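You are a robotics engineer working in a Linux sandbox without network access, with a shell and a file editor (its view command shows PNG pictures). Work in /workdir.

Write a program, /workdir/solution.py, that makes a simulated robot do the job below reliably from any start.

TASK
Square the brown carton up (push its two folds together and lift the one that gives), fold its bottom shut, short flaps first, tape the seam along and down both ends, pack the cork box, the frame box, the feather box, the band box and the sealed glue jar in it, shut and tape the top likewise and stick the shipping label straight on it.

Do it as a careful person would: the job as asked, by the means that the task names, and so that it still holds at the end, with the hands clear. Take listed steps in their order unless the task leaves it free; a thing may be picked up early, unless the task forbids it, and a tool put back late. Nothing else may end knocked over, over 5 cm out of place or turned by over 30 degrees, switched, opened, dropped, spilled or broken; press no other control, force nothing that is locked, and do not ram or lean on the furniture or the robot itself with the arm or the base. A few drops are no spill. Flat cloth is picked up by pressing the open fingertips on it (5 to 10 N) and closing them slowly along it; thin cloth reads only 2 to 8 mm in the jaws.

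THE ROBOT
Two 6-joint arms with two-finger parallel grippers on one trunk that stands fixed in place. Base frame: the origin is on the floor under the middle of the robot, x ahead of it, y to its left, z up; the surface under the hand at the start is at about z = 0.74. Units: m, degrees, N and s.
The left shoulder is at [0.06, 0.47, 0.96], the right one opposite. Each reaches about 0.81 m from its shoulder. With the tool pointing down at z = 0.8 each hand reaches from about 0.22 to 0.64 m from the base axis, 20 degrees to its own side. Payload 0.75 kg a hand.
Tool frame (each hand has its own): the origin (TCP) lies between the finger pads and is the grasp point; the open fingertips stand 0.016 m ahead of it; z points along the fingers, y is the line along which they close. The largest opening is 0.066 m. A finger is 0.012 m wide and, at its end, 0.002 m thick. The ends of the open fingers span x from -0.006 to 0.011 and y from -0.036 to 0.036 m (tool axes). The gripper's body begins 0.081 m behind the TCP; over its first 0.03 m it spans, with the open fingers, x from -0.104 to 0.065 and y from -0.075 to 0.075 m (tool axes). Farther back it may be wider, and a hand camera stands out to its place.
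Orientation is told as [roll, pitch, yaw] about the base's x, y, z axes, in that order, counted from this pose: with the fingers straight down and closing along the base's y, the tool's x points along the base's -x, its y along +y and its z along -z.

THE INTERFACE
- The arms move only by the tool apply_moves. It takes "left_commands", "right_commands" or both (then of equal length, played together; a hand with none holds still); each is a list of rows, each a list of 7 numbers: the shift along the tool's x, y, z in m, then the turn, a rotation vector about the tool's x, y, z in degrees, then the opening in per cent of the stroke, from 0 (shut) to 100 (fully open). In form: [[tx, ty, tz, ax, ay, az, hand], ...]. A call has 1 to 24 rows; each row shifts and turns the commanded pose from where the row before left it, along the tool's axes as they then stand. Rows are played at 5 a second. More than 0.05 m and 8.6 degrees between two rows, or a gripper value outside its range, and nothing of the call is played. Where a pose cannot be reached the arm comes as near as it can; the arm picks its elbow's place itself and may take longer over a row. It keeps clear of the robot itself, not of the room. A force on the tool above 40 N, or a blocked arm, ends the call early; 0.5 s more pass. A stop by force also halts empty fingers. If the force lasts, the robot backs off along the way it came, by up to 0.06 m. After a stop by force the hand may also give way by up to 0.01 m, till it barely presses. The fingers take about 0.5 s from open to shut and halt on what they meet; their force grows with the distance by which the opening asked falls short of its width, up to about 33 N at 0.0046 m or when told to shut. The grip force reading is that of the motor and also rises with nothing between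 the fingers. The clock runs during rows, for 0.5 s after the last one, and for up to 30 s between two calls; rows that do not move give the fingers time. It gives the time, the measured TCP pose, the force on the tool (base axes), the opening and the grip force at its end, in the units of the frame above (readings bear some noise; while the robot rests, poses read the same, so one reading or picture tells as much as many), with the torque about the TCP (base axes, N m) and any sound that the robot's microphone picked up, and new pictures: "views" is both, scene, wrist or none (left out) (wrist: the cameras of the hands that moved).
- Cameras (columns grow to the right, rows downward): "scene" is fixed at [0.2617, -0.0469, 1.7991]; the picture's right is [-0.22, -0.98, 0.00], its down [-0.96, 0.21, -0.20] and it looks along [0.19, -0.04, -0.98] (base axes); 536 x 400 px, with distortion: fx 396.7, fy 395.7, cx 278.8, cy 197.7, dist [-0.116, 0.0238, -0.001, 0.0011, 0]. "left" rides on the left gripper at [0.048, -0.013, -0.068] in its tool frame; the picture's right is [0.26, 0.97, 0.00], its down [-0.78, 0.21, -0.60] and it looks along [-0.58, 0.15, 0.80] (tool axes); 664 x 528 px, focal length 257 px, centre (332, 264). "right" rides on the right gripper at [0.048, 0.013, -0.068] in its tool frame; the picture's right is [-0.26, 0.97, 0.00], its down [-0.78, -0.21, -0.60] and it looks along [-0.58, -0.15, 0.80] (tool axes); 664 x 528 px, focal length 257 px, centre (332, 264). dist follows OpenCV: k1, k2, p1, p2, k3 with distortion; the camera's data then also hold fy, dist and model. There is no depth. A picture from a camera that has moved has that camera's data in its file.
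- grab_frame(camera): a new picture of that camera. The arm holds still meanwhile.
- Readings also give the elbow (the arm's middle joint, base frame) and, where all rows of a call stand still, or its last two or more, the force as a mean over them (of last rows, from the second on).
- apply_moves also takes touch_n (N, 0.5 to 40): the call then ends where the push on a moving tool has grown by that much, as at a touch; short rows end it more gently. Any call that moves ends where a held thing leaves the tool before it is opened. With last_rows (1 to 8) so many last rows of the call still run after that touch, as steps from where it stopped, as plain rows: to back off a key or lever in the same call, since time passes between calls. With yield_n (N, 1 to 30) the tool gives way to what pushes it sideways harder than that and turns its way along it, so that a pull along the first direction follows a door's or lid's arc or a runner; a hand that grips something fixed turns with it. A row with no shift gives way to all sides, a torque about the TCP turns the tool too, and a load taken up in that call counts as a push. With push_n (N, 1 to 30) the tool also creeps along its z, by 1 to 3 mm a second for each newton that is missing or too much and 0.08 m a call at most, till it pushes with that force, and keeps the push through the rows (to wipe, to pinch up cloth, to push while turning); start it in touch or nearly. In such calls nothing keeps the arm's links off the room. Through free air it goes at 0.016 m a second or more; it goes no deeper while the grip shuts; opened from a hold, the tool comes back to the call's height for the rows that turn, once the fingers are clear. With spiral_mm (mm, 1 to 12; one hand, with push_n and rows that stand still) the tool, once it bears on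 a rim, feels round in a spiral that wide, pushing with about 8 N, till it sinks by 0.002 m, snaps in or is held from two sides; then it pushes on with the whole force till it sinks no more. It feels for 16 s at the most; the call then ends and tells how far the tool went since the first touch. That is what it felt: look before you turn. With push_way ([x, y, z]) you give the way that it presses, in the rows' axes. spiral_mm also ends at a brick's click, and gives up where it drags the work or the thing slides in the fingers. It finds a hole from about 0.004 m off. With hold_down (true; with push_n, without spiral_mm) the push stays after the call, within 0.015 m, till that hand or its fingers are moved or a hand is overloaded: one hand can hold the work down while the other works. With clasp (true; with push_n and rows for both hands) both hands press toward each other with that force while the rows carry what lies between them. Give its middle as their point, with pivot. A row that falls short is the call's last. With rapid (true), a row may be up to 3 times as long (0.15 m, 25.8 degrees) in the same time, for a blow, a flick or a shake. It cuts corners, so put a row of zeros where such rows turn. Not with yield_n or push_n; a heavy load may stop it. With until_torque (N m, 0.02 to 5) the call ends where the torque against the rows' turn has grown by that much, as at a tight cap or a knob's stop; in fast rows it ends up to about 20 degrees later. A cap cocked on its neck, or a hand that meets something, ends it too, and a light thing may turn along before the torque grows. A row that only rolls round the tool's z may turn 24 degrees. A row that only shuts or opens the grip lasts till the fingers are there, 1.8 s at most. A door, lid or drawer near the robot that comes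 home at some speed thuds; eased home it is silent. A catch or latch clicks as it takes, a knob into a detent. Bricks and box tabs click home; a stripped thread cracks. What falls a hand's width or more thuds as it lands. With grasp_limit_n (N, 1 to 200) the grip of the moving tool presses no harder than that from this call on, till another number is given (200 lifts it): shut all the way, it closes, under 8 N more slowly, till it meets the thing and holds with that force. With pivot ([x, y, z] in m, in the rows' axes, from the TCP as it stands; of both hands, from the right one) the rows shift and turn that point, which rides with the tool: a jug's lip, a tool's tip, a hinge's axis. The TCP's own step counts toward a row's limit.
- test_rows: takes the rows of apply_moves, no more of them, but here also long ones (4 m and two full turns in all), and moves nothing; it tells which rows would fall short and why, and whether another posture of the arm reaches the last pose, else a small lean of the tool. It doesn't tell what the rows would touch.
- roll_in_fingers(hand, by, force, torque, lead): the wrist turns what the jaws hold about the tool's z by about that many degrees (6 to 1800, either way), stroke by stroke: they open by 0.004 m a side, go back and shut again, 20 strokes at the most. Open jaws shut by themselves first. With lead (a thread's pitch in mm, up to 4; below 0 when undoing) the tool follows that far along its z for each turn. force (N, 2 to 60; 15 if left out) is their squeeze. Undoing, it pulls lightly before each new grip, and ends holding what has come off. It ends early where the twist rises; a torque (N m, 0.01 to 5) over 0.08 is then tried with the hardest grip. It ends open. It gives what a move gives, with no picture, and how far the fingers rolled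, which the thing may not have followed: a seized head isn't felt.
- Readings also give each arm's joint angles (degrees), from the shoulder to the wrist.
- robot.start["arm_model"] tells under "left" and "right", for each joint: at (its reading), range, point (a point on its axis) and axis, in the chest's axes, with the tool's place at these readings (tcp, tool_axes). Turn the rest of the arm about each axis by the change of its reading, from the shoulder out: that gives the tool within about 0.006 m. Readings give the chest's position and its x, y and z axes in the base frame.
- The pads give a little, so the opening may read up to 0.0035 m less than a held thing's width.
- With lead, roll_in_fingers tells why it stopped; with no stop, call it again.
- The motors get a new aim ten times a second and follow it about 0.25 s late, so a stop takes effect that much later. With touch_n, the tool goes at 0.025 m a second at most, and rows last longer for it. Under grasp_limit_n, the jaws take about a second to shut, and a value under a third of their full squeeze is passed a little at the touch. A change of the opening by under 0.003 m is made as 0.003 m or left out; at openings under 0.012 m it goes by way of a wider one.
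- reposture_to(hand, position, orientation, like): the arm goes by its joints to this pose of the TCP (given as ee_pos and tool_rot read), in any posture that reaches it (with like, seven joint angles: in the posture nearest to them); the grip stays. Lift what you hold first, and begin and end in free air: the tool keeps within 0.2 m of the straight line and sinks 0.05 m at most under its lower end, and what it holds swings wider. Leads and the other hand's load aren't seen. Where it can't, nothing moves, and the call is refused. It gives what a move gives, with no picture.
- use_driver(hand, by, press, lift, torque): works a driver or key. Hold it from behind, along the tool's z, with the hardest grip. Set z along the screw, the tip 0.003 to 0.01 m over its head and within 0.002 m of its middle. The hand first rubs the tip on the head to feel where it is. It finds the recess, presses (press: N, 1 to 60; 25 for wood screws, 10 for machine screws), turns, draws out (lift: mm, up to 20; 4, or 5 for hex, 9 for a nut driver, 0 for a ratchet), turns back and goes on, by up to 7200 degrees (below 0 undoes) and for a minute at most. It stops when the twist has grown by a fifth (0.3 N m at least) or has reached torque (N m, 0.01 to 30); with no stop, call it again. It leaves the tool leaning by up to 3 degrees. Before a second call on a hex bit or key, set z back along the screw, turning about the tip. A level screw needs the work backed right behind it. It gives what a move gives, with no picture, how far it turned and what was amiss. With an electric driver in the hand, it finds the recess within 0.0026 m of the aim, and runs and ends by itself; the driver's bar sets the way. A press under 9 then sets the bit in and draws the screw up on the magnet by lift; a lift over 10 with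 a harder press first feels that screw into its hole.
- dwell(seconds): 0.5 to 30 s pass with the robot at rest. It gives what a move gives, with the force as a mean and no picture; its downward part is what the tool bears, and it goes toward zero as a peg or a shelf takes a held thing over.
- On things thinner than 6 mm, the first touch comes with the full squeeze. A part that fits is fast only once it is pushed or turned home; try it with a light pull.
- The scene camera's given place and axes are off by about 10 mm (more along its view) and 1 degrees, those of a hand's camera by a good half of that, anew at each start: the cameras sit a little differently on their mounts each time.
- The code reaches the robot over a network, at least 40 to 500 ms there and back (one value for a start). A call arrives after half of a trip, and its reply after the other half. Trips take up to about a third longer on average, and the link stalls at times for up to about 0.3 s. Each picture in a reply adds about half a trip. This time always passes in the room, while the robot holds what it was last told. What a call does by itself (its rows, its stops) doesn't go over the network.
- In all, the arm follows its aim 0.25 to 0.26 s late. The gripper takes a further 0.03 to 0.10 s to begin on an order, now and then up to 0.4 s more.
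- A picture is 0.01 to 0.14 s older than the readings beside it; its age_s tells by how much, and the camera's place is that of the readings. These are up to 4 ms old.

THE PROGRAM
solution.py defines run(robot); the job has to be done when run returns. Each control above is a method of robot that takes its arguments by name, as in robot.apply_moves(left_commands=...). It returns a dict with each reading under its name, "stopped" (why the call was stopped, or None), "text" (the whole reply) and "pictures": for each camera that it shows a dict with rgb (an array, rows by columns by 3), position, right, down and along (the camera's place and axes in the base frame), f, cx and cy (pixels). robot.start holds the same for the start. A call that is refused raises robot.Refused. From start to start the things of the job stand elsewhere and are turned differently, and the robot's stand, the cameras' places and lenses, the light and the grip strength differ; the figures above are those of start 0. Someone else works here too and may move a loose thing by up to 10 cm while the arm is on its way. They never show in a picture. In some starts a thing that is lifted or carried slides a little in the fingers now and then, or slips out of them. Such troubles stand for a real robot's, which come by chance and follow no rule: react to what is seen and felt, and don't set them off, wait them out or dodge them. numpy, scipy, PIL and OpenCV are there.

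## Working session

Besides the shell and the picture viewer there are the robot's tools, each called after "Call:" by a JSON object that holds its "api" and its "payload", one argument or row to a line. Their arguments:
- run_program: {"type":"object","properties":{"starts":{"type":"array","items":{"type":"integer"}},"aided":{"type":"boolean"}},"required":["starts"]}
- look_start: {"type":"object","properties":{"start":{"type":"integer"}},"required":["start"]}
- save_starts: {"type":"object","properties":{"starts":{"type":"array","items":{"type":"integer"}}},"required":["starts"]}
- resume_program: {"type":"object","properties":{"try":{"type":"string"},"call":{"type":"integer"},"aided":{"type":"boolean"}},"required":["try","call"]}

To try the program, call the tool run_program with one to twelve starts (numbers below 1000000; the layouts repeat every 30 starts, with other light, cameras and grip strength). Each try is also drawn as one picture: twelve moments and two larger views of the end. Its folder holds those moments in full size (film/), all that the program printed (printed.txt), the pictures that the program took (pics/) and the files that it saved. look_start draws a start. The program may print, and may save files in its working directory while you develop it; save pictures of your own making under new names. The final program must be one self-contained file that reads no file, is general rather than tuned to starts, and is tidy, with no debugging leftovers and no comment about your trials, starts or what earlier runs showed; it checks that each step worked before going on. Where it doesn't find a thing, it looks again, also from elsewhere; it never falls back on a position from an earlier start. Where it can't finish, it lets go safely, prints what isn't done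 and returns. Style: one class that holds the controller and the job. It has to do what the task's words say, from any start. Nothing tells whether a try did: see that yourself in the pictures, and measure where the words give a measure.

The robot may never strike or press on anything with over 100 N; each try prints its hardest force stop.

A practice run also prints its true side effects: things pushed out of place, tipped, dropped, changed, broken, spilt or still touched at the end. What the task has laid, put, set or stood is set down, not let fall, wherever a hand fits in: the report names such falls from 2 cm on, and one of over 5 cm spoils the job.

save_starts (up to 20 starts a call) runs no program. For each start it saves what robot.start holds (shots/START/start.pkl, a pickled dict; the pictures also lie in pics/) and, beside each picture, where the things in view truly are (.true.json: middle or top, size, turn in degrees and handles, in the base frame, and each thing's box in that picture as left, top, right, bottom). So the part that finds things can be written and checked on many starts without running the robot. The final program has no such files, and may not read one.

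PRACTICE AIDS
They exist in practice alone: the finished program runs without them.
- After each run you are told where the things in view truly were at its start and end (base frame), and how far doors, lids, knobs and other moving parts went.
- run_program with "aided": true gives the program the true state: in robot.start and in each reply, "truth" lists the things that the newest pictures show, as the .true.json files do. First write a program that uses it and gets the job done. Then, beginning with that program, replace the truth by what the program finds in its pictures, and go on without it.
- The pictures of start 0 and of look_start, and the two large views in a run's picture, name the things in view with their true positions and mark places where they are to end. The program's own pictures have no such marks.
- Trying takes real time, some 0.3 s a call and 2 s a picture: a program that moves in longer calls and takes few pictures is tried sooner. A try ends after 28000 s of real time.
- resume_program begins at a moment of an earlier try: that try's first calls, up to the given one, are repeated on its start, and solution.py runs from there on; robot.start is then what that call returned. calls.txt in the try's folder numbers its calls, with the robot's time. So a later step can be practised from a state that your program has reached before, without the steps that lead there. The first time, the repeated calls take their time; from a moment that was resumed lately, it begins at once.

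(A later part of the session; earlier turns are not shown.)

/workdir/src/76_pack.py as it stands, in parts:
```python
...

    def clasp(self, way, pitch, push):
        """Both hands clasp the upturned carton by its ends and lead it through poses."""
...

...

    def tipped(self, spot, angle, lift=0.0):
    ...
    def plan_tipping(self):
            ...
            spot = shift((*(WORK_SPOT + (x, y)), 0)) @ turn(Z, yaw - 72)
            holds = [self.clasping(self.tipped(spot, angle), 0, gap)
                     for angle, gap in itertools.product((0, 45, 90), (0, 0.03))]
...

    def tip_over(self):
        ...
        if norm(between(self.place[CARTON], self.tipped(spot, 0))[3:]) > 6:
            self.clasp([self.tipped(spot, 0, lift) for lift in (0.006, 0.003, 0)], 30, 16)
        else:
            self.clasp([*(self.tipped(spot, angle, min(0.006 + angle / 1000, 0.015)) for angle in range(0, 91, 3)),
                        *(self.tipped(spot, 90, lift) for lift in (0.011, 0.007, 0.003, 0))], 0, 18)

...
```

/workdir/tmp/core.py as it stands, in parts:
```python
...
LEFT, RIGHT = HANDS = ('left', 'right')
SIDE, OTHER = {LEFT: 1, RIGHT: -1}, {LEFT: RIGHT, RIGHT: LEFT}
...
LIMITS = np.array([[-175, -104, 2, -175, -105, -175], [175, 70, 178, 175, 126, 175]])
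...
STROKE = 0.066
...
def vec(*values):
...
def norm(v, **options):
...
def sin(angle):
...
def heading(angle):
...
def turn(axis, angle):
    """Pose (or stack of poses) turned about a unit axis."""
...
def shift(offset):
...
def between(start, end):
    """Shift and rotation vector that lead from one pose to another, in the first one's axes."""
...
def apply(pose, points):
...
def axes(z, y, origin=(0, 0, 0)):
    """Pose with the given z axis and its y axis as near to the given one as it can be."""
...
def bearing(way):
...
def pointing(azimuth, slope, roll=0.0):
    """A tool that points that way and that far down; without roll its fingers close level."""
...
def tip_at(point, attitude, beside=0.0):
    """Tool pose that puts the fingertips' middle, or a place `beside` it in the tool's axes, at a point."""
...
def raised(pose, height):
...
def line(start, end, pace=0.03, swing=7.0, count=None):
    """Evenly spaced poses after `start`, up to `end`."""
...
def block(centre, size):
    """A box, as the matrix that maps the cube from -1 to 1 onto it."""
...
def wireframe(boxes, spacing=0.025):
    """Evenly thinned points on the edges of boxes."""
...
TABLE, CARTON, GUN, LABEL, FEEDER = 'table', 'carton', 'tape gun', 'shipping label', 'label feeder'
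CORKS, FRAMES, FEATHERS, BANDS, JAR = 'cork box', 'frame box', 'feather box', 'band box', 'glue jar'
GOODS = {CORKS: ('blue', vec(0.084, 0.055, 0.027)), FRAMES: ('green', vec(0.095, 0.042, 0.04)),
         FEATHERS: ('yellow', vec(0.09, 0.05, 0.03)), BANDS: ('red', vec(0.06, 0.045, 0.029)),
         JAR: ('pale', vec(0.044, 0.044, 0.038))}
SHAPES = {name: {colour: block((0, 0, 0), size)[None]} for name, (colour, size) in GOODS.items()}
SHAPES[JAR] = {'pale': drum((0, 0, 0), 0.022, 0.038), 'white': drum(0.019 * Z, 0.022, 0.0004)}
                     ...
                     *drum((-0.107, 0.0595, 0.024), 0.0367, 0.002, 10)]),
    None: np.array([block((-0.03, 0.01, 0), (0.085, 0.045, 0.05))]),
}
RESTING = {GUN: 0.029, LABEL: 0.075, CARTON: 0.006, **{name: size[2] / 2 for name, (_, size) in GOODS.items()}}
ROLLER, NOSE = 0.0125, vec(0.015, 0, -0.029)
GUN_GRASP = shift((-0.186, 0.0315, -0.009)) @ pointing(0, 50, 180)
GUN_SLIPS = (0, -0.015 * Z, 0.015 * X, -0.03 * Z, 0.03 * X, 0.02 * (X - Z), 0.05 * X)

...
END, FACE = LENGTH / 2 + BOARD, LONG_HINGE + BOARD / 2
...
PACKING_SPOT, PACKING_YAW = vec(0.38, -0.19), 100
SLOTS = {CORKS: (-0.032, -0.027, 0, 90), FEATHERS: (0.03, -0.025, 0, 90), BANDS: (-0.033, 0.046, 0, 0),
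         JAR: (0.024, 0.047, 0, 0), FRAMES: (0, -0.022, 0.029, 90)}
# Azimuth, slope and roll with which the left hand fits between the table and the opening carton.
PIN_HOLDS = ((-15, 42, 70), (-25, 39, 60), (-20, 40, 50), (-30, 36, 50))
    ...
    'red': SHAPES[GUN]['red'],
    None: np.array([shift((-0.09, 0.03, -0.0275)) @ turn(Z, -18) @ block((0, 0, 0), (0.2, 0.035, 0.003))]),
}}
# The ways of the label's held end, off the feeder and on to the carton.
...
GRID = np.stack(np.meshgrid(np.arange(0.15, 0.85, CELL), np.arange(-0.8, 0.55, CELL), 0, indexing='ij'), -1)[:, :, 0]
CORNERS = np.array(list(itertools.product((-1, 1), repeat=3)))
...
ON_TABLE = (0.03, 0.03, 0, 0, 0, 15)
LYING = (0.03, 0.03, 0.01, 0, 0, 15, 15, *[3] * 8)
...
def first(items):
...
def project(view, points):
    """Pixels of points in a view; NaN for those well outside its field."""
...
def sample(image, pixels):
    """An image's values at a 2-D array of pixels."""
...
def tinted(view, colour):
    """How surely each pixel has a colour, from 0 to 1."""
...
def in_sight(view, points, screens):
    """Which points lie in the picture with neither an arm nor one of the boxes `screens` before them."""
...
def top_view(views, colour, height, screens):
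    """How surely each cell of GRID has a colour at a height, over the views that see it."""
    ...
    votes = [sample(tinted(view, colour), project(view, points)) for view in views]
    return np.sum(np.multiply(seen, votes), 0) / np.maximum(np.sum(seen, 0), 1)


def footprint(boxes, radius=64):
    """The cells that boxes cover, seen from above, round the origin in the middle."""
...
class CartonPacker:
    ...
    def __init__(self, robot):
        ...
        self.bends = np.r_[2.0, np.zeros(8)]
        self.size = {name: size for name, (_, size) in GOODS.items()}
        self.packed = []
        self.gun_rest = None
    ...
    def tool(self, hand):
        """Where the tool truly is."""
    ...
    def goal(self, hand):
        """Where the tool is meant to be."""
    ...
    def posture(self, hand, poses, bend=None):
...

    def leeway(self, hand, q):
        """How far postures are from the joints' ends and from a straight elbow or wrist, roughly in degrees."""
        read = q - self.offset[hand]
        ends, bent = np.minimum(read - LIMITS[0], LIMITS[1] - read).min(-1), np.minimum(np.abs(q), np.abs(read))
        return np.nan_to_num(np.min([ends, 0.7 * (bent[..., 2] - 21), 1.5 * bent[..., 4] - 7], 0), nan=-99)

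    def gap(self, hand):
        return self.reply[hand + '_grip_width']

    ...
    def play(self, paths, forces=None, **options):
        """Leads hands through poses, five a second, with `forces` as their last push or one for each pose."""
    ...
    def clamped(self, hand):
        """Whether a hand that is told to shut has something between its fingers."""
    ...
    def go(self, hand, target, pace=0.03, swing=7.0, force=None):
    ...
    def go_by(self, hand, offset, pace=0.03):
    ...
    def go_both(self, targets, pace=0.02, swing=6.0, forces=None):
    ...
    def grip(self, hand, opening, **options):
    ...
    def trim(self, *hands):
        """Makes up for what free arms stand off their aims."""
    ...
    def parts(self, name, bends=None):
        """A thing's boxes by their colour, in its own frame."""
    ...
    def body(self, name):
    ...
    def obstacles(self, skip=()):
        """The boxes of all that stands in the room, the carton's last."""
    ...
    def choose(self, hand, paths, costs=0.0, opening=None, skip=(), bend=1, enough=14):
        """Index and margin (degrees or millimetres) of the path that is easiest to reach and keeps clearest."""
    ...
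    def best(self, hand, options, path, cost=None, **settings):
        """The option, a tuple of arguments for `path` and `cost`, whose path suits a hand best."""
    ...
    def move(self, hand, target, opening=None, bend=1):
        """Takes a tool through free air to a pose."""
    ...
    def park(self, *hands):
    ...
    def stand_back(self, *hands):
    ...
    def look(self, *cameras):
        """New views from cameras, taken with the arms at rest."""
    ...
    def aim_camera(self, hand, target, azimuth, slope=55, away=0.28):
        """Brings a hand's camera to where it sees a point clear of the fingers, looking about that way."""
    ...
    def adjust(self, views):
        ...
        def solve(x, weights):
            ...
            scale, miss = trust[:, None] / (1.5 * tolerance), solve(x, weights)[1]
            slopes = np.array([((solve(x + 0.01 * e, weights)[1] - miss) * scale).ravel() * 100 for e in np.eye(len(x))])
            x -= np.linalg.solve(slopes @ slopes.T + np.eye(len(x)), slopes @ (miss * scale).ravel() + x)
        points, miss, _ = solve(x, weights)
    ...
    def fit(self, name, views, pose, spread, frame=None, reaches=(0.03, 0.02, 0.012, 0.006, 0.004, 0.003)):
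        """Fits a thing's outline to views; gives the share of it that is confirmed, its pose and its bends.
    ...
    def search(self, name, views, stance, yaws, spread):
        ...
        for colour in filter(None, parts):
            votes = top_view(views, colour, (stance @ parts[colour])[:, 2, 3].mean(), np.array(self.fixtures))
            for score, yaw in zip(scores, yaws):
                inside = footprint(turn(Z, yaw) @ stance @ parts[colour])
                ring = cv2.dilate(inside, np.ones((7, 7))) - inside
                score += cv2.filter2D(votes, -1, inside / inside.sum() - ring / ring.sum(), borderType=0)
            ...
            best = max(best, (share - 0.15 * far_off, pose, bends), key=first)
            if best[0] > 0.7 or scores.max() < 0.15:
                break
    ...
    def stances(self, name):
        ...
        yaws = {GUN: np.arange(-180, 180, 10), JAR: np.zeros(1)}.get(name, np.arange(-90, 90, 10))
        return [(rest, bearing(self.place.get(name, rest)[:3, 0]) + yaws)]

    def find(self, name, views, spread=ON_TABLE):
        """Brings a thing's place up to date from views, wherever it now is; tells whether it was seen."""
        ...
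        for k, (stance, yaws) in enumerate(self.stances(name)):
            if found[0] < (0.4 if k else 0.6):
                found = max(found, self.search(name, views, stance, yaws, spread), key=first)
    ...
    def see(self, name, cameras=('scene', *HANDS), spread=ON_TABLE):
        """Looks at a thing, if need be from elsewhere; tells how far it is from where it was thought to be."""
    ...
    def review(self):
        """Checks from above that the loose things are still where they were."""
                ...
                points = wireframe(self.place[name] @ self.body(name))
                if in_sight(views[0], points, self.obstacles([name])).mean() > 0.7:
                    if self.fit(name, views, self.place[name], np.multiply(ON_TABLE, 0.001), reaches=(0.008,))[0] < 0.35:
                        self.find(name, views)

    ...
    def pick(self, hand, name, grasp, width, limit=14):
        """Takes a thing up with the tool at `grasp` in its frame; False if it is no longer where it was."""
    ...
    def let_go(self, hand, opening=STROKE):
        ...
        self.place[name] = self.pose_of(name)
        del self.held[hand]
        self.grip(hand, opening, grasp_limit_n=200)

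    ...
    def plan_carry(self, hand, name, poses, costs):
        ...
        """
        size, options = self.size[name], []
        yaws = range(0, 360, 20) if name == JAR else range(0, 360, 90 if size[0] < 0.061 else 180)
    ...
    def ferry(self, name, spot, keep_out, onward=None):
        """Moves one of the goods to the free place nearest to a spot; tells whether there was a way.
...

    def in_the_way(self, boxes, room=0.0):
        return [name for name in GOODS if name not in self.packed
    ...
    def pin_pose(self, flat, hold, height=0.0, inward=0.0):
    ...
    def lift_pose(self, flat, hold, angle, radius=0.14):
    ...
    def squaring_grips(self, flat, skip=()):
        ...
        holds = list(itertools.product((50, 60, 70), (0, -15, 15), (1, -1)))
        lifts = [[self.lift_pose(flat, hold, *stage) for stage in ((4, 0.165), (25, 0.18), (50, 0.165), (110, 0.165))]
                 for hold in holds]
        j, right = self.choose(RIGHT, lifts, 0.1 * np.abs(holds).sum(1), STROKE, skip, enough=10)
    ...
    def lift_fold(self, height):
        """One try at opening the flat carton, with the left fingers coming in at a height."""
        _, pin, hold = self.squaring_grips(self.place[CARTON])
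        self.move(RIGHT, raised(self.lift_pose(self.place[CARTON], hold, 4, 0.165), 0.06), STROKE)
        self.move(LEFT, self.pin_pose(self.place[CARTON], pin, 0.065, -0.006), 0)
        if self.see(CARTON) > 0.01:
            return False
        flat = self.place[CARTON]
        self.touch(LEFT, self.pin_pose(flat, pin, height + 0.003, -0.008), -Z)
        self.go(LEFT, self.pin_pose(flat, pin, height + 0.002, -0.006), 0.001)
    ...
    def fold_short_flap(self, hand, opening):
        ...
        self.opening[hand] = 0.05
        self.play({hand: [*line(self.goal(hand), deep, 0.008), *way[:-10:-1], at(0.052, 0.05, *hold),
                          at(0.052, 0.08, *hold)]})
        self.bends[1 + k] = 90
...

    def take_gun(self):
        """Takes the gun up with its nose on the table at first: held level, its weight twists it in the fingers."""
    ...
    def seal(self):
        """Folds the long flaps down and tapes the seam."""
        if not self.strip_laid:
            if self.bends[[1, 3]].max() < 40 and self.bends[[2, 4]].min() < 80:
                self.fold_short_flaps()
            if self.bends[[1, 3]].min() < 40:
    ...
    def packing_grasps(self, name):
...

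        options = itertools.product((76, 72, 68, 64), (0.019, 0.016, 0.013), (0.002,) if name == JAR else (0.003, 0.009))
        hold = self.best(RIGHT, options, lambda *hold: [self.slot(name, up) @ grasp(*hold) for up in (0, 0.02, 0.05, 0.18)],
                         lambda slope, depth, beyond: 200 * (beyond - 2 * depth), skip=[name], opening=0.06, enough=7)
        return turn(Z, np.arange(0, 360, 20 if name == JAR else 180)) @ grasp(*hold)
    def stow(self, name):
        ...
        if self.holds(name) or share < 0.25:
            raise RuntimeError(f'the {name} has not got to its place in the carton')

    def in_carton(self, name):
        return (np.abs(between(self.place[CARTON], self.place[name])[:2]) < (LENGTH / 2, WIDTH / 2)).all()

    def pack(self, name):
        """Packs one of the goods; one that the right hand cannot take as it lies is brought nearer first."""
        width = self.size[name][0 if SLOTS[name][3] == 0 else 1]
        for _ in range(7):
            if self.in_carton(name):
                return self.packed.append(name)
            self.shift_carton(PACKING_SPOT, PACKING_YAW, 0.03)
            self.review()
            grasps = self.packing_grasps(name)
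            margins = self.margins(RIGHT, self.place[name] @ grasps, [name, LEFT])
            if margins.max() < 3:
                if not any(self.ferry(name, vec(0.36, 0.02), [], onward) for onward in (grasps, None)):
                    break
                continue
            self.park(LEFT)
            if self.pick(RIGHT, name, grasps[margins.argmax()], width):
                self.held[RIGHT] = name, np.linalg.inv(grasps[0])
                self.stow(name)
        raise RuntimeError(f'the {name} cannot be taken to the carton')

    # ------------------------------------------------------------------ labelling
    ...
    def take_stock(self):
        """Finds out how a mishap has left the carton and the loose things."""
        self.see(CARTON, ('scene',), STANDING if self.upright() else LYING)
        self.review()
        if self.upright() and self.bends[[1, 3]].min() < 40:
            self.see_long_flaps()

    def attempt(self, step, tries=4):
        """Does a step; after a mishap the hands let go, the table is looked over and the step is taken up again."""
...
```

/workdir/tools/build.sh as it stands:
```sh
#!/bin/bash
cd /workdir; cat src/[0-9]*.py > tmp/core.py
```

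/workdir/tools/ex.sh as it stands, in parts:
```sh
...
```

```bash
cd /workdir && sed 's/ *$//' runs/102_start21/printed.txt | cut -c1-170 | head -30
```

```text
  312 sq at 408,-138,866/143 nz-90 err -1,2,0/-0.7 sq 89(90) lb93 rb92 bb90 l e-5,-4,-0 F-18,14,-3 r e3,-4,1 F14,-14,-1
  313 c at 406,-134,866/145 nz-90 err 0,-2,18/-2.8 sq 89(90) rb91 lb93 bb90 fb90 l e-5,-4,-0 F-15,11,-5 r e3,-2,1 F14,-12,-5
  314 c at 401,-130,866/141 nz-90 err 8,1,18/-4.7 sq 89(90) rb91 lb93 bb90 fb90 l e-11,-7,-1 F-14,3,-3 r e2,-0,1 F26,-11,-2
  315 c at 401,-124,866/134 nz-90 err 10,4,18/-4.4 sq 89(90) rb91 lb93 bb90 fb90 l e-10,-6,-1 F-12,4,-2 r e2,-2,1 F23,-12,-3
  316 c at 404,-117,866/128 nz-90 err 10,5,18/-4.4 sq 89(90) rb91 lb93 bb90 fb90 l e-10,-6,-1 F-12,8,-2 r e3,-3,1 F22,-16,-2
  317 c at 405,-110,866/122 nz-90 err 11,6,18/-4.0 sq 89(90) rb91 lb93 bb90 fb90 l e-6,-5,-2 F-7,9,-4 r e4,-5,1 F19,-18,-3
  318 c at 392,-108,866/115 nz-90 err 26,13,18/-3.0 sq 89(90) rb91 lb93 bb90 fb90 l e-4,-3,-4 F-5,10,-4 r e3,-5,1 F17,-19,-3
  319 c at 382,-105,867/111 nz-90 err 38,15,17/-2.8 sq 89(90) rb91 lb93 bb90 fb90 l e-3,-2,-4 F-4,12,-4 r e4,-5,1 F16,-21,-2
ALL DONE 319
END 23:47:06 cpu 0 pics 0 MB 96 gripN 0.1
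```

```bash
cd /workdir && python3 - <<'E'
import sys; sys.path.insert(0,'/workdir/tools')
from vis import *
for run in ('100_start21','100_start13','100_start23'):
  L=Log(run); n=[h[0] for h in L.H if 'clasp' in h[3] and 'look' in h[3]][0]
  P,f=L.packer(n); print(run,P.place[CARTON][:3,3])
  for pitch in (30,20,15,10,0):
    print(pitch,*[(P.posture(h,P.clasping(P.place[CARTON],pitch,.03)[h],-s).round().tolist(),round(P.choose(h,[[P.clasping(P.place[CARTON],pitch,g)[h] for g in (0,.03)]],0,.053,(CARTON,*HANDS),-s,30)[1])) for h,s in SIDE.items()])
E
```

```text
100_start21 [ 0.407 -0.137  0.866]
30 ([84.0, 35.0, 91.0, 98.0, -47.0, -86.0], 30) ([8.0, 54.0, 53.0, 50.0, 110.0, -143.0], 16)
20 ([85.0, 36.0, 96.0, 79.0, -50.0, -68.0], 30) ([7.0, 63.0, 43.0, 57.0, 119.0, -139.0], 7)
15 ([85.0, 37.0, 99.0, 71.0, -53.0, -60.0], 28) ([7.0, 68.0, 37.0, 62.0, 123.0, -135.0], 2)
10 ([85.0, 39.0, 100.0, 64.0, -57.0, -54.0], 21) ([7.0, 73.0, 30.0, 68.0, 127.0, -130.0], -2)
0 ([84.0, 43.0, 102.0, 52.0, -67.0, -44.0], 13) ([8.0, nan, nan, nan, nan, nan], -99)
100_start13 [ 0.397 -0.128  0.866]
30 ([85.0, 33.0, 95.0, 96.0, -46.0, -83.0], 30) ([9.0, 50.0, 60.0, 50.0, 106.0, -144.0], 19)
20 ([85.0, 34.0, 100.0, 77.0, -50.0, -65.0], 30) ([8.0, 58.0, 51.0, 57.0, 115.0, -141.0], 12)
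15 ([85.0, 36.0, 102.0, 69.0, -53.0, -58.0], 24) ([8.0, 62.0, 47.0, 61.0, 119.0, -139.0], 8)
10 ([85.0, 37.0, 104.0, 62.0, -57.0, -51.0], 16) ([8.0, 66.0, 42.0, 65.0, 124.0, -136.0], 4)
0 ([85.0, 42.0, 105.0, 51.0, -67.0, -42.0], 5) ([9.0, 75.0, 30.0, 76.0, 131.0, -127.0], -5)
100_start23 [ 0.407 -0.137  0.867]
30 ([83.0, 33.0, 94.0, 94.0, -44.0, -84.0], 30) ([7.0, 51.0, 60.0, 50.0, 106.0, -144.0], 19)
20 ([83.0, 34.0, 100.0, 74.0, -48.0, -65.0], 30) ([7.0, 59.0, 51.0, 57.0, 115.0, -141.0], 10)
15 ([83.0, 35.0, 102.0, 66.0, -51.0, -57.0], 30) ([6.0, 63.0, 46.0, 61.0, 119.0, -139.0], 6)
10 ([83.0, 37.0, 104.0, 58.0, -56.0, -50.0], 25) ([7.0, 67.0, 41.0, 65.0, 123.0, -136.0], 2)
0 ([82.0, 41.0, 105.0, 47.0, -66.0, -41.0], 17) ([7.0, 76.0, 29.0, 77.0, 131.0, -127.0], -6)
```

```bash
cd /workdir && cat > tmp/e1.py <<'E'
def main(P):
    for pl,pr,op,y,z,push in ((10,30,.053,.038,-.025,18),(30,30,0,.045,-.025,18),(30,30,.066,0,-.025,18),(30,30,.053,.038,-.025,26),(30,30,.04,0,.01,18),(15,20,.053,.038,-.025,18)):
        def cl(pose,gap=0): return {hand: pose @ tip_at((-side * (END + gap), y, z), axes(side * X, side * vec(0, -1, -0.3)) @ turn(Y, pl if side>0 else pr)) for hand, side in SIDE.items()}
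        def carry(poses, force): P.play(cl(np.array(poses)), {hand: side * force * poses[-1][:3, 0] for hand, side in SIDE.items()})
        try:
            start=P.place[CARTON]; P.opening={h:op for h in HANDS}
            P.go_both(cl(start,.012)); P.trim(*HANDS); P.go_both(cl(start), 0.003)
            carry([start]*5,push); P.trace('sq')
            carry([raised(start,h) for h in (.005,.01,.015)],push); P.trace('up %s'%((pl,pr,op,y,z,push),))
            carry([raised(start,h) for h in (.01,.005,0)],push); carry([start]*5,0); P.go_both(cl(start,.02),.006); P.see(CARTON)
        except RuntimeError as e: print(e)
E
tools/ex.sh 100_start21 308 tmp/e1.py
```

```text
resume at call 308
```

Call:
{"api": "resume_program", "payload": {
  "try": "100_start21",
  "call": 308,
  "aided": true
}}

```text
start 21: the program ran to its end; ended at 801 s after 36 calls; force stops 0; side effects: none; picture: runs/103_start21/film.png
truly, at the start (base frame, m): cork box middle [0.305, 0.04, 0.753], turned -74.0 degrees; brown carton inside top [0.373, -0.159, 0.819], turned -103.0 degrees; frame box middle [0.434, 0.083, 0.76], turned 41.0 degrees; feather box middle [0.301, 0.159, 0.755], turned 0.0 degrees; band box middle [0.59, 0.256, 0.754], turned -108.0 degrees; sealed glue jar middle [0.471, 0.25, 0.759], turned -31.0 degrees; shipping label middle [0.556, 0.026, 0.815], turned -73.0 degrees; brown carton left wall middle [0.423, -0.14, 0.748], turned to 2.0 degrees (shut 90.0, open 0.0); brown carton left bottom flap middle [0.341, -0.121, 0.748], turned to 0.0 degrees (shut 90.0, open 0.0); brown carton front bottom flap middle [0.33, -0.15, 0.742], turned to -0.0 degrees (shut 90.0, open 0.0); brown carton back wall middle [0.384, -0.315, 0.751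], turned to 178.0 degrees (shut 90.0, open 0.0); brown carton back bottom flap middle [0.297, -0.296, 0.751], turned to 0.0 degrees (shut 90.0, open 0.0); brown carton left top flap middle [0.506, -0.159, 0.748], turned to 0.0 degrees (shut 90.0, open 0.0); brown carton front top flap middle [0.504, -0.189, 0.742], turned to -0.0 degrees (shut 90.0, open 0.0); brown carton back top flap middle [0.471, -0.335, 0.751], turned to 0.0 degrees (shut 90.0, open 0.0); label feeder middle [0.581, 0.034, 0.777], turned -73.0 degrees
truly, at the end (base frame, m): brown carton middle [0.45, -0.073, 0.866], turned 150.0 degrees; cork box middle [0.39, 0.222, 0.753], turned 120.0 degrees; brown carton inside top [0.411, -0.14, 0.911], turned 150.0 degrees; frame box middle [0.434, 0.083, 0.76], turned 41.0 degrees; feather box middle [0.301, 0.159, 0.755], turned 0.0 degrees; band box middle [0.59, 0.256, 0.754], turned -108.0 degrees; sealed glue jar middle [0.471, 0.25, 0.759], turned -31.0 degrees; shipping label middle [0.556, 0.026, 0.815], turned -73.0 degrees; brown carton right wall middle [0.317, -0.086, 0.866], turned to 88.8 degrees (shut 90.0, open 0.0); brown carton left wall middle [0.502, -0.193, 0.866], turned to 88.8 degrees (shut 90.0, open 0.0); brown carton right bottom flap middle [0.35, -0.105, 0.913], turned to 90.7 degrees (shut 90.0, open 0.0); brown carton left bottom flap middle [0.47, -0.173, 0.911], turned to 92.7 degrees (shut 90.0, open 0.0); brown carton right top flap middle [0.317, -0.086, 0.782], turned to 0.1 degrees (shut 90.0, open 0.0); brown carton left top flap middle [0.502, -0.193, 0.782], turned to 0.0 degrees (shut 90.0, open 0.0); brown carton back bottom flap middle [0.389, -0.172, 0.917], turned to 90.3 degrees (shut 90.0, open 0.0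); brown carton back wall middle [0.37, -0.205, 0.866], turned to 91.2 degrees (shut 90.0, open 0.0)
truly, parts that move: brown carton left wall turns from 90 (shut) to 0 (open) degrees: 2 at the start, 2 to 88.8 on the way, 88.8 at the end; brown carton left bottom flap turns from 90 (shut) to 0 (open) degrees: 0 at the start, 0 to 93 on the way, 92.7 at the end; brown carton front bottom flap turns from 90 (shut) to 0 (open) degrees: -0 at the start, -0 to 90.4 on the way, 90.4 at the end; brown carton back wall turns from 90 (shut) to 0 (open) degrees: 178 at the start, 91.2 to 178 on the way, 91.2 at the end; brown carton back bottom flap turns from 90 (shut) to 0 (open) degrees: 0 at the start, 0 to 90.3 on the way, 90.3 at the end; brown carton left top flap turns from 90 (shut) to 0 (open) degrees: 0 at the start, 0 to 0 on the way, 0 at the end; brown carton front top flap turns from 90 (shut) to 0 (open) degrees: -0 at the start, -0 to -0 on the way, -0 at the end; brown carton back top flap turns from 90 (shut) to 0 (open) degrees: 0 at the start, 0 to 0 on the way, 0 at the end
```

```bash
cd /workdir && sed 's/ *$//;s/ [lrfb][bt][0-9-]*//g' runs/103_start21/printed.txt | cut -c1-170 | grep -v " see " | head -30
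```

```text
  312 sq at 405,-139,867/143 nz-90 err 1,2,-1/-0.9 sq 89(90) l e-3,-3,3 F-17,17,-1 r e1,-4,0 F16,-14,-0
  313 up (10, 30, 0.053, 0.038, -0.025, 18) at 404,-138,875/143 nz-87 err 3,1,-9/-1.0 sq 89(90) l e-4,-3,0 F-13,2,-5 r e2,-2,-0 F13,-12,-5
  321 sq at 407,-138,866/145 nz-90 err 0,-0,0/-1.6 sq 89(90) l e-4,-1,-1 F-18,16,-1 r e2,-3,-1 F26,-13,0
  322 up (30, 30, 0, 0.045, -0.025, 18) at 407,-137,866/145 nz-90 err 0,-0,0/-2.1 sq 89(90) l e-4,-1,1 F-14,9,-4 r e3,-2,1 F12,-11,-3
  330 sq at 408,-139,866/146 nz-90 err -1,1,0/-0.9 sq 89(90) l e-4,-2,-2 F-19,15,-2 r e3,-3,-2 F15,-13,-1
  331 up (30, 30, 0.066, 0, -0.025, 18) at 408,-138,866/148 nz-90 err -1,-0,0/-2.0 sq 89(90) l e-3,-3,-2 F-16,10,-5 r e3,-3,1 F20,-9,-4
  339 sq at 410,-140,866/149 nz-90 err -0,-0,-0/-0.9 sq 89(90) l e-6,-3,2 F-25,17,-2 r e1,-4,-1 F12,-18,1
  340 up (30, 30, 0.053, 0.038, -0.025, 26) at 410,-140,866/150 nz-90 err 0,-1,0/-2.2 sq 89(90) l e-5,-4,1 F-20,13,-4 r e2,-3,2 F23,-14,-4
the right arm cannot reach
the right arm cannot reach
ALL DONE 344
END 23:49:09 cpu 1 pics 12 MB 123 gripN 24.8
```

```bash
cd /workdir && cat > tmp/p.py <<'E'
import sys; sys.path.insert(0,'/workdir/tools')
from ed import *
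rep('clasping','''
    def clasping(self, pose, slopes=(0, 0), gap=0.0):
        """Both hands at the carton's ends; only fingertips that meet them about level have any hold."""
        return {hand: pose @ tip_at((-side * (END + gap), 0.038, -0.025),
                                    axes(side * X, side * vec(0, -1, -0.3)) @ turn(Y, slope))
                for (hand, side), slope in zip(SIDE.items(), slopes)}
''')
s=open('src/76_pack.py').read()
s=s.replace('def clasp(self, way, pitch, push)','def clasp(self, way, slopes, push)').replace(', pitch',', slopes').replace("self.clasping(self.tipped(spot, angle), 0, gap)","self.clasping(self.tipped(spot, angle), gap=gap)").replace("0)], 30, 16)","0)], (10, 30), 16)").replace("0))], 0, 18)","0))], (0, 0), 18)")
open('src/76_pack.py','w').write(s)
sub('''        self.play({hand: [*line(self.goal(hand), deep, 0.008), *way[:-10:-1], at(0.052, 0.05, *hold),
                          at(0.052, 0.08, *hold)]})''','''        self.play({hand: [*line(self.goal(hand), deep, 0.008), *way[:-10:-1], way[-15], at(0.008, 0.08, *hold)]})''')
rep('leeway','''
    def leeway(self, hand, q):
        """How far postures are from the joints' ends and from a straight elbow or wrist, roughly in degrees."""
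        read = q - self.offset[hand]
        ends, bent = np.minimum(read - LIMITS[0], LIMITS[1] - read), np.minimum(np.abs(q), np.abs(read))
        rolls = 2 * sin(bent[..., 4]) * np.abs(ends[..., [3, 5]]).min(-1)
        return np.nan_to_num(np.min([ends.min(-1), rolls, 0.7 * (bent[..., 2] - 21), 1.5 * bent[..., 4] - 7], 0), nan=-99)
'''.replace("        return np.nan_to_num(np.min([ends.min(-1), rolls, 0.7 * (bent[..., 2] - 21), 1.5 * bent[..., 4] - 7], 0), nan=-99)","        margins = ends.min(-1), rolls, 0.7 * (bent[..., 2] - 21), 1.5 * bent[..., 4] - 7\n        return np.nan_to_num(np.min(margins, 0), nan=-99)"))
sub('''        lifts = [[self.lift_pose(flat, hold, *stage) for stage in ((4, 0.165), (25, 0.18), (50, 0.165), (110, 0.165))]
                 for hold in holds]''','''        stages = (4, 0.165), (2, 0.14), (12, 0.14), (25, 0.14), (25, 0.18), (50, 0.165), (110, 0.165)
        lifts = [[self.lift_pose(flat, hold, *stage) for stage in stages] for hold in holds]''')
sub('''        _, pin, hold = self.squaring_grips(self.place[CARTON])
        self.move(RIGHT, raised(self.lift_pose(self.place[CARTON], hold, 4, 0.165), 0.06), STROKE)
        self.move(LEFT, self.pin_pose(self.place[CARTON], pin, 0.065, -0.006), 0)
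        if self.see(CARTON) > 0.01:
            return False''','''        def hover():
            grips = self.squaring_grips(self.place[CARTON])
            self.move(RIGHT, raised(self.lift_pose(self.place[CARTON], grips[2], 4, 0.165), 0.06), STROKE)
            return grips

        _, pin, _ = hover()
        self.move(LEFT, self.pin_pose(self.place[CARTON], pin, 0.065, -0.006), 0)
        if self.see(CARTON) > 0.01:
            return''')
sub('''        flat = self.place[CARTON]
        self.touch(RIGHT,''','''        flat, (_, _, hold) = self.place[CARTON], hover()
        self.touch(RIGHT,''')
sub('''            votes = top_view(views, colour, (stance @ parts[colour])[:, 2, 3].mean(), np.array(self.fixtures))
''','''            middle = (stance @ parts[colour])[:, 2, 3].mean() - self.table
            votes = np.min([top_view(views, colour, self.table + middle * level, np.array(self.fixtures))
                            for level in ((0.3, 1.5) if middle > 0.045 and name == CARTON else (1,))], 0)
''')
E
python3 tmp/p.py && tools/build.sh && cat > tmp/t.py <<'E'
import sys; sys.path.insert(0,'/workdir/tools')
from vis import *
# search robustness: displace the belief by up to 10 cm at each carton fit, and see whether find recovers
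rng=np.random.default_rng(0); ok=bad=miss=0
for run in sys.argv[1:]:
    L=Log(run); seen=set()
    for k,f in enumerate(L.F):
        if f[1]!=CARTON or f[5][0]<.65 or f[0] in seen or f[0]<150 or len(f[3][1])!=11 and len(f[3][1])!=6: continue
        seen.add(f[0])
        if rng.random()>.3: continue
        P,_=L.packer(f[0],k); a=rng.uniform(0,360); P.bends=f[5][2]
        P.place[CARTON]=shift(heading(a)*rng.uniform(.05,.1))@f[5][1]
        r=P.find(CARTON,[L.view(i) for i in f[2]],f[3][1]); e=norm((P.place[CARTON]-f[5][1])[:3,3])
        if not r: miss+=1; print('miss',run,f[0])
        elif e>.006: bad+=1; print('bad',run,f[0],round(e*1e3))
        else: ok+=1
print(ok,bad,miss)
E
(python3 tmp/t.py 100_start21 100_start12 100_start13 100_start14 > tmp/o1 & python3 tmp/t.py 100_start17 100_start22 100_start25 100_start26 >tmp/o2; wait); cat tmp/o1 tmp/o2 | tr '\n' ';'
```

```text
miss 100_start21 171;miss 100_start21 392;miss 100_start21 638;miss 100_start12 204;miss 100_start12 231;miss 100_start13 221;miss 100_start13 260;bad 100_start13 623 7;miss 100_start13 633;miss 100_start13 653;miss 100_start13 664;miss 100_start14 305;miss 100_start14 350;miss 100_start14 694;miss 100_start14 714;miss 100_start14 752;28 1 15;miss 100_start17 163;miss 100_start17 579;miss 100_start22 160;miss 100_start22 170;miss 100_start22 180;miss 100_start22 619;miss 100_start22 631;miss 100_start22 648;miss 100_start22 659;miss 100_start22 669;miss 100_start25 399;miss 100_start25 450;miss 100_start25 541;miss 100_start25 605;bad 100_start25 696 83;miss 100_start26 182;miss 100_start26 190;miss 100_start26 236;miss 100_start26 248;miss 100_start26 283;miss 100_start26 732;miss 100_start26 767;24 1 21;
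```

```bash
cd /workdir && cat > tmp/t.py <<'E'
import sys; sys.path.insert(0,'/workdir/tools')
from vis import *
rng=np.random.default_rng(0); E={}
def tv(views,colour,height,screens):
    points = GRID + height * Z
    seen = np.array([np.reshape([in_sight(view, strip, screens) for strip in points.reshape(10, -1, 3)], GRID.shape[:2]) for view in views])
    votes = np.array([sample(tinted(view, colour), project(view, points)) for view in views])
    return seen,votes
for run in sys.argv[1:]:
    L=Log(run); seen=set()
    for k,f in enumerate(L.F):
        if f[1]!=CARTON or f[5][0]<.65 or f[0] in seen or f[0]<150 or len(f[3][1])!=11 and len(f[3][1])!=6: continue
        seen.add(f[0])
        if rng.random()>.4: continue
        P,_=L.packer(f[0],k); P.bends=f[5][2]; T=f[5][1]; V=[L.view(i) for i in f[2]]; B=shift(T[:3,3]*(-1,-1,0))@T@P.body(CARTON)
        mid=B[:,2,3].mean()-P.table; top=max(apply(b,CORNERS)[:,2].max() for b in B)-P.table
        ins=footprint(B); 
        def peak(votes,w=7,ins=ins):
            ring=cv2.dilate(ins,np.ones((w,w)))-ins
            s=cv2.filter2D(votes,-1,ins/ins.sum()-ring/ring.sum(),borderType=0); i,j=np.unravel_index(s.argmax(),s.shape); return norm((GRID[i,j]-T[:3,3])[:2])
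        D={l:tv(V,'card',P.table+h,np.array(P.fixtures)) for l,h in (('m',mid),('lo',.3*mid),('hi',1.5*mid),('t',.9*top))}
        z=lambda l:(D[l][0]*D[l][1]).sum(0)/np.maximum(D[l][0].sum(0),1)
        n=lambda l:((D[l][0]*D[l][1]).sum(0)+.005)/(D[l][0].sum(0)+.01)
        hull=lambda ls:np.min([np.where(D[l][0],D[l][1],1).min(0) for l in ls],0)*np.where(np.any([D[l][0].any(0) for l in ls],0),1,.4)
        full=np.zeros_like(ins); cv2.fillConvexPoly(full,cv2.convexHull(np.argwhere(ins)[:,::-1].astype(np.int32)),1)
        for name,v in dict(old=z('m'),mn=np.minimum(z('lo'),z('hi')),mean=(n('lo')+n('m')+n('hi'))/3,nmin=np.minimum(n('lo'),n('hi')),hull=hull(['lo','m','hi']),hullt=hull(['lo','m','t'])).items():
            for w in (7,21):
                E.setdefault((name,w,'own'),[]).append(peak(v,w)); E.setdefault((name,w,'full'),[]).append(peak(v,w,full))
for k,e in E.items(): e=np.array(e); print(*k,len(e),'%.0f'%(np.median(e)*1e3),(e>.02).sum(),(e>.04).sum(),end='; ')
E
python3 tmp/t.py 100_start21 100_start12 100_start13 100_start14 100_start17 100_start22 100_start25 100_start26
```

```text
old 7 own 111 34 78 53; old 7 full 111 42 79 58; old 21 own 111 22 62 23; old 21 full 111 25 67 34; mn 7 own 111 15 48 31; mn 7 full 111 20 54 38; mn 21 own 111 13 37 18; mn 21 full 111 15 36 19; mean 7 own 111 20 55 39; mean 7 full 111 23 63 47; mean 21 own 111 13 40 14; mean 21 full 111 16 43 24; nmin 7 own 111 13 42 29; nmin 7 full 111 16 50 42; nmin 21 own 111 10 33 18; nmin 21 full 111 13 40 23; hull 7 own 111 12 44 30; hull 7 full 111 27 58 45; hull 21 own 111 12 39 20; hull 21 full 111 18 52 33; hullt 7 own 111 5 27 20; hullt 7 full 111 8 45 35; hullt 21 own 111 5 30 21; hullt 21 full 111 9 45 31; 
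```

```bash
cd /workdir && sed -i 's/borderType=0); i,j=/borderType=0); s[norm((GRID-T[:3,3])[...,:2])>.2]=0; i,j=/; s/for w in (7,21):/for w in (7,13,21):/; s/; E.setdefault((name,w,.full.),\[\]).append(peak(v,w,full))//' tmp/t.py && sed -i "s/hullt=hull(\['lo','m','t'\]))/hullt=hull(['lo','m','t']),nt=np.minimum(n('lo'),n('t')),h2=hull(['lo','t']))/" tmp/t.py && python3 tmp/t.py 100_start21 100_start12 100_start13 100_start14 100_start17 100_start22 100_start25 100_start26
```

```text
old 7 own 111 32 77 49; old 13 own 111 23 65 30; old 21 own 111 21 59 19; mn 7 own 111 15 48 31; mn 13 own 111 13 42 22; mn 21 own 111 13 36 16; mean 7 own 111 16 52 36; mean 13 own 111 14 39 20; mean 21 own 111 13 38 12; nmin 7 own 111 13 42 29; nmin 13 own 111 12 32 17; nmin 21 own 111 9 28 12; hull 7 own 111 11 41 25; hull 13 own 111 10 34 18; hull 21 own 111 11 34 14; hullt 7 own 111 5 22 12; hullt 13 own 111 5 19 11; hullt 21 own 111 5 24 13; nt 7 own 111 5 16 6; nt 13 own 111 5 15 5; nt 21 own 111 5 12 4; h2 7 own 111 4 28 15; h2 13 own 111 5 24 13; h2 21 own 111 5 25 13; 
```

```bash
cd /workdir && cat > tmp/p.py <<'E'
import sys; sys.path.insert(0,'/workdir/tools')
from ed import *
sub('''            middle = (stance @ parts[colour])[:, 2, 3].mean() - self.table
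            votes = np.min([top_view(views, colour, self.table + middle * level, np.array(self.fixtures))
                            for level in ((0.3, 1.5) if middle > 0.045 and name == CARTON else (1,))], 0)
''','''            heights = wireframe(stance @ parts[colour])[:, 2]
            levels, width = ((0.15, 0.9), 21) if np.ptp(heights) > 0.06 else ((0.5,), 7)
            votes = np.min([top_view(views, colour, heights.min() + level * np.ptp(heights), np.array(self.fixtures))
                            for level in levels], 0)
''')
sub("np.ones((7, 7))) - inside","np.ones((width, width))) - inside")
sub("return np.sum(np.multiply(seen, votes), 0) / np.maximum(np.sum(seen, 0), 1)","return (np.sum(np.multiply(seen, votes), 0) + 0.0045) / (np.sum(seen, 0) + 0.01)")
E
python3 tmp/p.py && tools/build.sh && cat > tools/refind.py <<'E'
"""refind.py runs... : displace the belief at logged fits and see whether find recovers"""
import sys; sys.path.insert(0,'/workdir/tools')
from vis import *
rng=np.random.default_rng(0); R={}
for run in sys.argv[1:]:
    L=Log(run); seen=set(); st={h[0]:h[3] for h in L.H}
    for k,f in enumerate(L.F):
        if f[5][0]<.65 or f[0] in seen or 'see' not in st.get(f[0],()): continue
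        seen.add(f[0])
        if rng.random()>.25: continue
        P,_=L.packer(f[0],k); a=rng.uniform(0,360); P.bends=f[5][2]; n=f[1]
        P.place[n]=shift(heading(a)*rng.uniform(.05,.1))@f[5][1]
        r=P.find(n,[L.view(i) for i in f[2]],f[3][1]); e=norm((P.place[n]-f[5][1])[:3,3])
        R.setdefault(n[:4],[]).append('.' if r and e<.006 else 'm' if not r else f'[{run[-2:]}:{f[0]}:{e*1e3:.0f}]')
for n,v in R.items(): print(n,''.join(v))
E
(python3 tools/refind.py 100_start21 100_start12 100_start13 100_start14 > tmp/o1 & python3 tools/refind.py 100_start17 100_start22 100_start25 100_start26 >tmp/o2; wait); cat tmp/o1 tmp/o2
```

```text
cork ...
cart m.m..mmm...m...m..........................m......
tape ......
feat .[21:469:19]..
band ..m.
glue .......
fram [12:587:10][12:608:37][13:608:9][13:614:11]..
cart ............m...m..m......[25:316:30]......m...m.............
feat ....
band .m...m
tape ........
cork [22:82:8][25:346:33][26:82:37]
glue .....
fram .m
```

```bash
cd /workdir && grep -hE "^ +[0-9]+ fit " runs/09[7-9]*/printed.txt runs/100*/printed.txt | sort -k3 | head -5 | cut -c1-100; cat > tmp/p.py <<'E'
import sys; sys.path.insert(0,'/workdir/tools')
from ed import *
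sub('''GUN_SLIPS = (''','''HANDLE_END = vec(-0.262, 0.0315, 0)
GUN_SLIPS = (''')
sub('''ROLLER, NOSE =''','''# How else a thing may come to lie when it falls.
FALLEN = {GUN: (turn(X, 180), turn(Y, -22) @ turn(X, -90), turn(Y, 48) @ turn(X, -90), turn(Y, -6) @ turn(X, 90)),
          **dict.fromkeys((CORKS, FEATHERS, BANDS), (turn(X, 90), turn(Y, 90)))}
ROLLER, NOSE =''')
sub('''    None: np.array([block((-0.03, 0.01, 0), (0.085, 0.045, 0.05))]),
''','''    None: np.array([shift((-0.09, 0.03, -0.0275)) @ turn(Z, -18) @ block((0, 0, 0), (0.2, 0.035, 0.003)),
                    block((-0.03, 0.01, 0), (0.085, 0.045, 0.05))]),
''')
sub('''    None: np.array([shift((-0.09, 0.03, -0.0275)) @ turn(Z, -18) @ block((0, 0, 0), (0.2, 0.035, 0.003))]),
}}''','''    None: SHAPES[GUN][None][:1],
}}''')
sub('''# Azimuth, slope and roll with which''','''# Where a fallen gun is laid to be taken anew.
GUN_SPOT, GUN_YAW = vec(0.56, -0.4), 35
# Azimuth, slope and roll with which''')
sub('''        self.size = {name: size for name, (_, size) in GOODS.items()}
''','''        self.fallen = {}
''')
sub('''SHAPES = {name: {colour''','''SIZES = {name: size for name, (_, size) in GOODS.items()}
SHAPES = {name: {colour''')
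sub("for name, (_, size) in GOODS.items()}}","for name, size in SIZES.items()}}")
import glob
for f in glob.glob('src/[0-9]*.py'):
    s=open(f).read(); open(f,'w').write(s.replace('self.size[','SIZES['))
rep('resting','''
    def resting(self, attitude, name=CARTON):
        """A thing's pose when it rests on the table over the origin."""
        corners = [apply(box, CORNERS) for box in attitude @ self.body(name)]
        return raised(attitude, self.table - np.min(corners, (0, 1))[2])
''')
sub('''        return [(rest, bearing(self.place.get(name, rest)[:3, 0]) + yaws)]
''','''        others = [self.resting(attitude, name) for attitude in FALLEN.get(name, ()) if name in self.fallen]
        return [(stance, bearing(self.place.get(name, rest)[:3, 0]) + yaws) for stance in (rest, *others)]
''')
sub("if found[0] < (0.4 if k else 0.6):","if found[0] < (0.72 if name != CARTON else 0.4 if k else 0.6):")
sub("if best[0] > 0.7 or","if best[0] > 0.72 or")
rep('see','''
    def look_around(self):
        """Views of the whole table, from above and from the hands that are free."""
        free = [hand for hand in HANDS if not (self.force[hand].any() or self.clamped(hand))]
        self.stand_back(*free)
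        views = self.look('scene')
        for hand, target in itertools.product(free, (vec(0.42, 0, 0), vec(0.48, 0.28, 0))):
            self.aim_camera(hand, target * (1, SIDE[hand], 1) + self.table * Z, -45 * SIDE[hand], away=0.35)
            views += self.look(hand)
            self.park(hand)
        return views

    def see(self, name, cameras=('scene', *HANDS), spread=ON_TABLE):
        """Looks at a thing, if need be from elsewhere; tells how far it is from where it was thought to be."""
        before = self.place.get(name, np.eye(4))
        if self.find(name, self.look(*cameras), spread):
            step = between(before, self.place[name])
            return norm(step[:3]) + 0.001 * norm(step[3:]) * (name != JAR)
        if not self.find(name, self.look_around(), spread):
            raise RuntimeError(f'the {name} is not to be seen')
        return np.inf

    def seek_fallen(self, name):
        """Finds a thing that has slipped out of the fingers."""
        spot = vec(*self.fallen[name][:2], self.table)
        hand = LEFT if spot[1] > 0 else RIGHT
        views = self.look_around()
        self.aim_camera(hand, spot, -45 * SIDE[hand], 75, 0.32)
        views += self.look(hand)
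        self.park(hand)
        if not self.find(name, views, (0.03, 0.03, 0.01, 4, 4, 15)):
            raise RuntimeError(f'the {name} has fallen and is not to be seen')
''')
sub('''            del self.held[hand]
            self.grip(hand, 0.03, grasp_limit_n=200)''','''            name, _ = self.held.pop(hand)
            if name != CARTON:
                self.fallen[name] = self.tool(hand)[:3, 3]
                del self.place[name]
            self.grip(hand, 0.03, grasp_limit_n=200)
            self.go_by(hand, np.clip(self.table + 0.1 - self.tool(hand)[2, 3], 0, 0.06) * Z)''')
sub('''else LYING)
        self.review()''','''else LYING)
        for name in self.fallen.keys() - self.place.keys():
            self.seek_fallen(name)
        self.review()
        for name in self.fallen.keys() - self.packed:
            self.lay_flat(name)''')
sub('''    def in_the_way(self''','''    def lay_flat(self, name):
        """Tips a thing that has fallen on its edge over on to its broad side."""
        def stroke(way, azimuth, slope):
            ends = [top - 0.055 * way * normal + 0.07 * Z, top - 0.055 * way * normal, top + height * way * normal]
            return [tip_at(point - 0.012 * Z, pointing(azimuth, slope)) for point in ends]

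        for _ in range(3):
            normal = self.place[name][:3, 2]
            if abs(normal[2]) > 0.7 or name == JAR or self.in_carton(name):
                return
            points = wireframe(self.place[name] @ self.body(name), 0.01)
            height = points[:, 2].max() - self.table
            top = vec(*points[:, :2].mean(0), self.table + min(height, 0.09))
            hand = LEFT if top[1] > 0 else RIGHT
            over, beside, beyond = stroke(*self.best(
                hand, itertools.product((-1, 1), range(-90, 91, 30), (85, 70, 55)), stroke,
                lambda way, azimuth, slope: 2 * way - 0.1 * slope, opening=0, skip=[name]))
            self.move(hand, over, 0)
            self.go(hand, beside, 0.015)
            self.go(hand, beyond, 0.005)
            self.go_by(hand, 0.07 * Z)
            self.park(hand)
            del self.place[name]
            self.seek_fallen(name)

    def in_the_way(self''')
sub('''    def take_gun(self):''','''    def fetch_gun(self):
        """Lifts a fallen gun lightly by the end of its handle, so that it hangs, and lays it down right side up."""
        def lifting(lean, slope, roll):
            level = pointing(bearing(here[:3, 0]), 90, roll)
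            grasp = (shift(apply(here, HANDLE_END) - 0.003 * Z) @ turn(here[:3, 0], lean)
                     @ pointing(bearing(here[:3, 0]), slope, roll))
            return [grasp, raised(grasp, 0.1), shift((0.46, -0.44, self.table + 0.32)) @ level]

        def laying(angle):
            point = apply(target @ shift(NOSE) @ turn(Y, angle), HANDLE_END - NOSE)
            return shift(point) @ pointing(GUN_YAW, 80, hold[2] + 180 * (here[2, 2] < 0))

        here, target = self.place[GUN], shift((*GUN_SPOT, self.table + RESTING[GUN])) @ turn(Z, GUN_YAW)
        hold = self.best(RIGHT, itertools.product(range(-30, 31, 10), range(45, 136, 15), (0, 180)), lifting,
                         lambda lean, slope, roll: 0.3 * abs(lean) + 0.05 * abs(slope - 80),
                         opening=STROKE, skip=[GUN])
        grasp, *way = lifting(*hold)
        if not self.pick(RIGHT, GUN, np.linalg.solve(here, grasp), 0.025, 8):
            return
        for pose in way:
            self.go(RIGHT, pose, 0.012, 4)
        self.held[RIGHT] = GUN, axes(Z, way[-1][:3, :3].T @ here[:3, 1]) @ turn(Y, -90) @ shift(-HANDLE_END)
        self.trace('hang', GUN)
        self.move(RIGHT, raised(laying(90), 0.04))
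        self.go(RIGHT, laying(90), 0.008)
        self.play({RIGHT: [laying(angle) for angle in np.linspace(88, 0, 40)]})
        self.let_go(RIGHT)
        self.place[GUN] = target
        self.go_by(RIGHT, 0.1 * Z)
        self.see(GUN, ('scene', RIGHT))

    def ready_gun(self):
        """Sees to it that the gun lies as the right hand can take it."""
        for _ in range(4):
            grasps = self.place[GUN] @ shift(GUN_GRASP[:3, 3]) @ turn(Z, np.arange(-12, 13, 3)) @ pointing(0, 50, 180)
            if GUN not in self.fallen or self.margins(RIGHT, grasps, (GUN, TABLE)).max() > 3:
                return
            self.fetch_gun()
        raise RuntimeError('the tape gun lies out of reach')

    def take_gun(self):''')
sub('''        if not self.strip_laid:
''','''        if not self.strip_laid:
            self.ready_gun()
''')
sub('''            raise RuntimeError(f'the {name} has not got to its place in the carton')
''','''            raise RuntimeError(f'the {name} has not got to its place in the carton')
        self.packed.append(name)
''')
rep('pack','''
    def pack(self, name):
        """Packs one of the goods; one that the right hand cannot take as it lies is brought nearer first."""
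        width = SIZES[name][0 if SLOTS[name][3] == 0 else 1]
        for _ in range(7):
            self.shift_carton(PACKING_SPOT, PACKING_YAW, 0.03)
            self.review()
            grasps = self.packing_grasps(name)
            margins = self.margins(RIGHT, self.place[name] @ grasps, [name, LEFT])
            if margins.max() >= 3:
                self.park(LEFT)
                if self.pick(RIGHT, name, grasps[margins.argmax()], width):
                    self.held[RIGHT] = name, np.linalg.inv(grasps[0])
                    return self.stow(name)
            elif self.in_carton(name):
                return self.packed.append(name)
            elif not any(self.ferry(name, vec(0.36, 0.02), [], onward) for onward in (grasps, None)):
                break
        raise RuntimeError(f'the {name} cannot be taken to the carton')
''')
sub('''        options = itertools.product((76, 72, 68, 64), (0.019, 0.016, 0.013), (0.002,) if name == JAR else (0.003, 0.009))
        hold = self.best(RIGHT, options, lambda *hold: [self.slot(name, up) @ grasp(*hold) for up in (0, 0.02, 0.05, 0.18)],
''','''        beyonds = (0.002,) if name == JAR else (0.003, 0.009)
        hold = self.best(RIGHT, itertools.product((76, 72, 68, 64), (0.019, 0.016, 0.013), beyonds),
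                         lambda *hold: [self.slot(name, up) @ grasp(*hold) for up in (0, 0.02, 0.05, 0.18)],
''')
sub('''                if in_sight(views[0], points, self.obstacles([name])).mean() > 0.7:
                    if self.fit(name, views, self.place[name], np.multiply(ON_TABLE, 0.001), reaches=(0.008,))[0] < 0.35:
                        self.find(name, views)''','''                if (in_sight(views[0], points, self.obstacles([name])).mean() > 0.7
                        and self.fit(name, views, self.place[name], [1e-5], reaches=[0.008])[0] < 0.35):
                    self.find(name, views)''')
sub('''            slopes = np.array([((solve(x + 0.01 * e, weights)[1] - miss) * scale).ravel() * 100 for e in np.eye(len(x))])
''','''            nudged = np.array([solve(x + 0.01 * e, weights)[1] for e in np.eye(len(x))])
            slopes = ((nudged - miss) * scale * 100).reshape(len(x), -1)
''')
E
python3 tmp/p.py && tools/build.sh && awk 'length>120{print FILENAME": "FNR}' src/[0-9]*.py; cat > tmp/e1.py <<'E'
def main(P):
    P.fallen={GUN:vec(.54,-.29,1.2)}; del P.place[GUN]
    P.take_stock(); P.trace('found %.2f'%P.share,GUN); print(P.place[GUN],P.bends)
    P.ready_gun()
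    return 12
RETRY=1
E
tools/ex.sh 100_start23 714 tmp/e1.py
```

```text
  587 fit 0.31 err -3,14,3/-0 tilt88 r e0,1,-1 F0,0,-4
  540 fit 0.36 err -2,5,-4/-1 tilt38 r e-0,1,0 F0,-0,-5
  505 fit 0.39 err -4,10,-2/-0 tilt42 r e2,1,3 F3,3,-3
  549 fit 0.41 err -5,4,1/0 tilt9 r e-1,0,-1 F-1,-1,-5
  610 fit 0.41 err 1,1,2/0 tilt10 r e-0,0,1 F0,-0,-5resume at call 714
```

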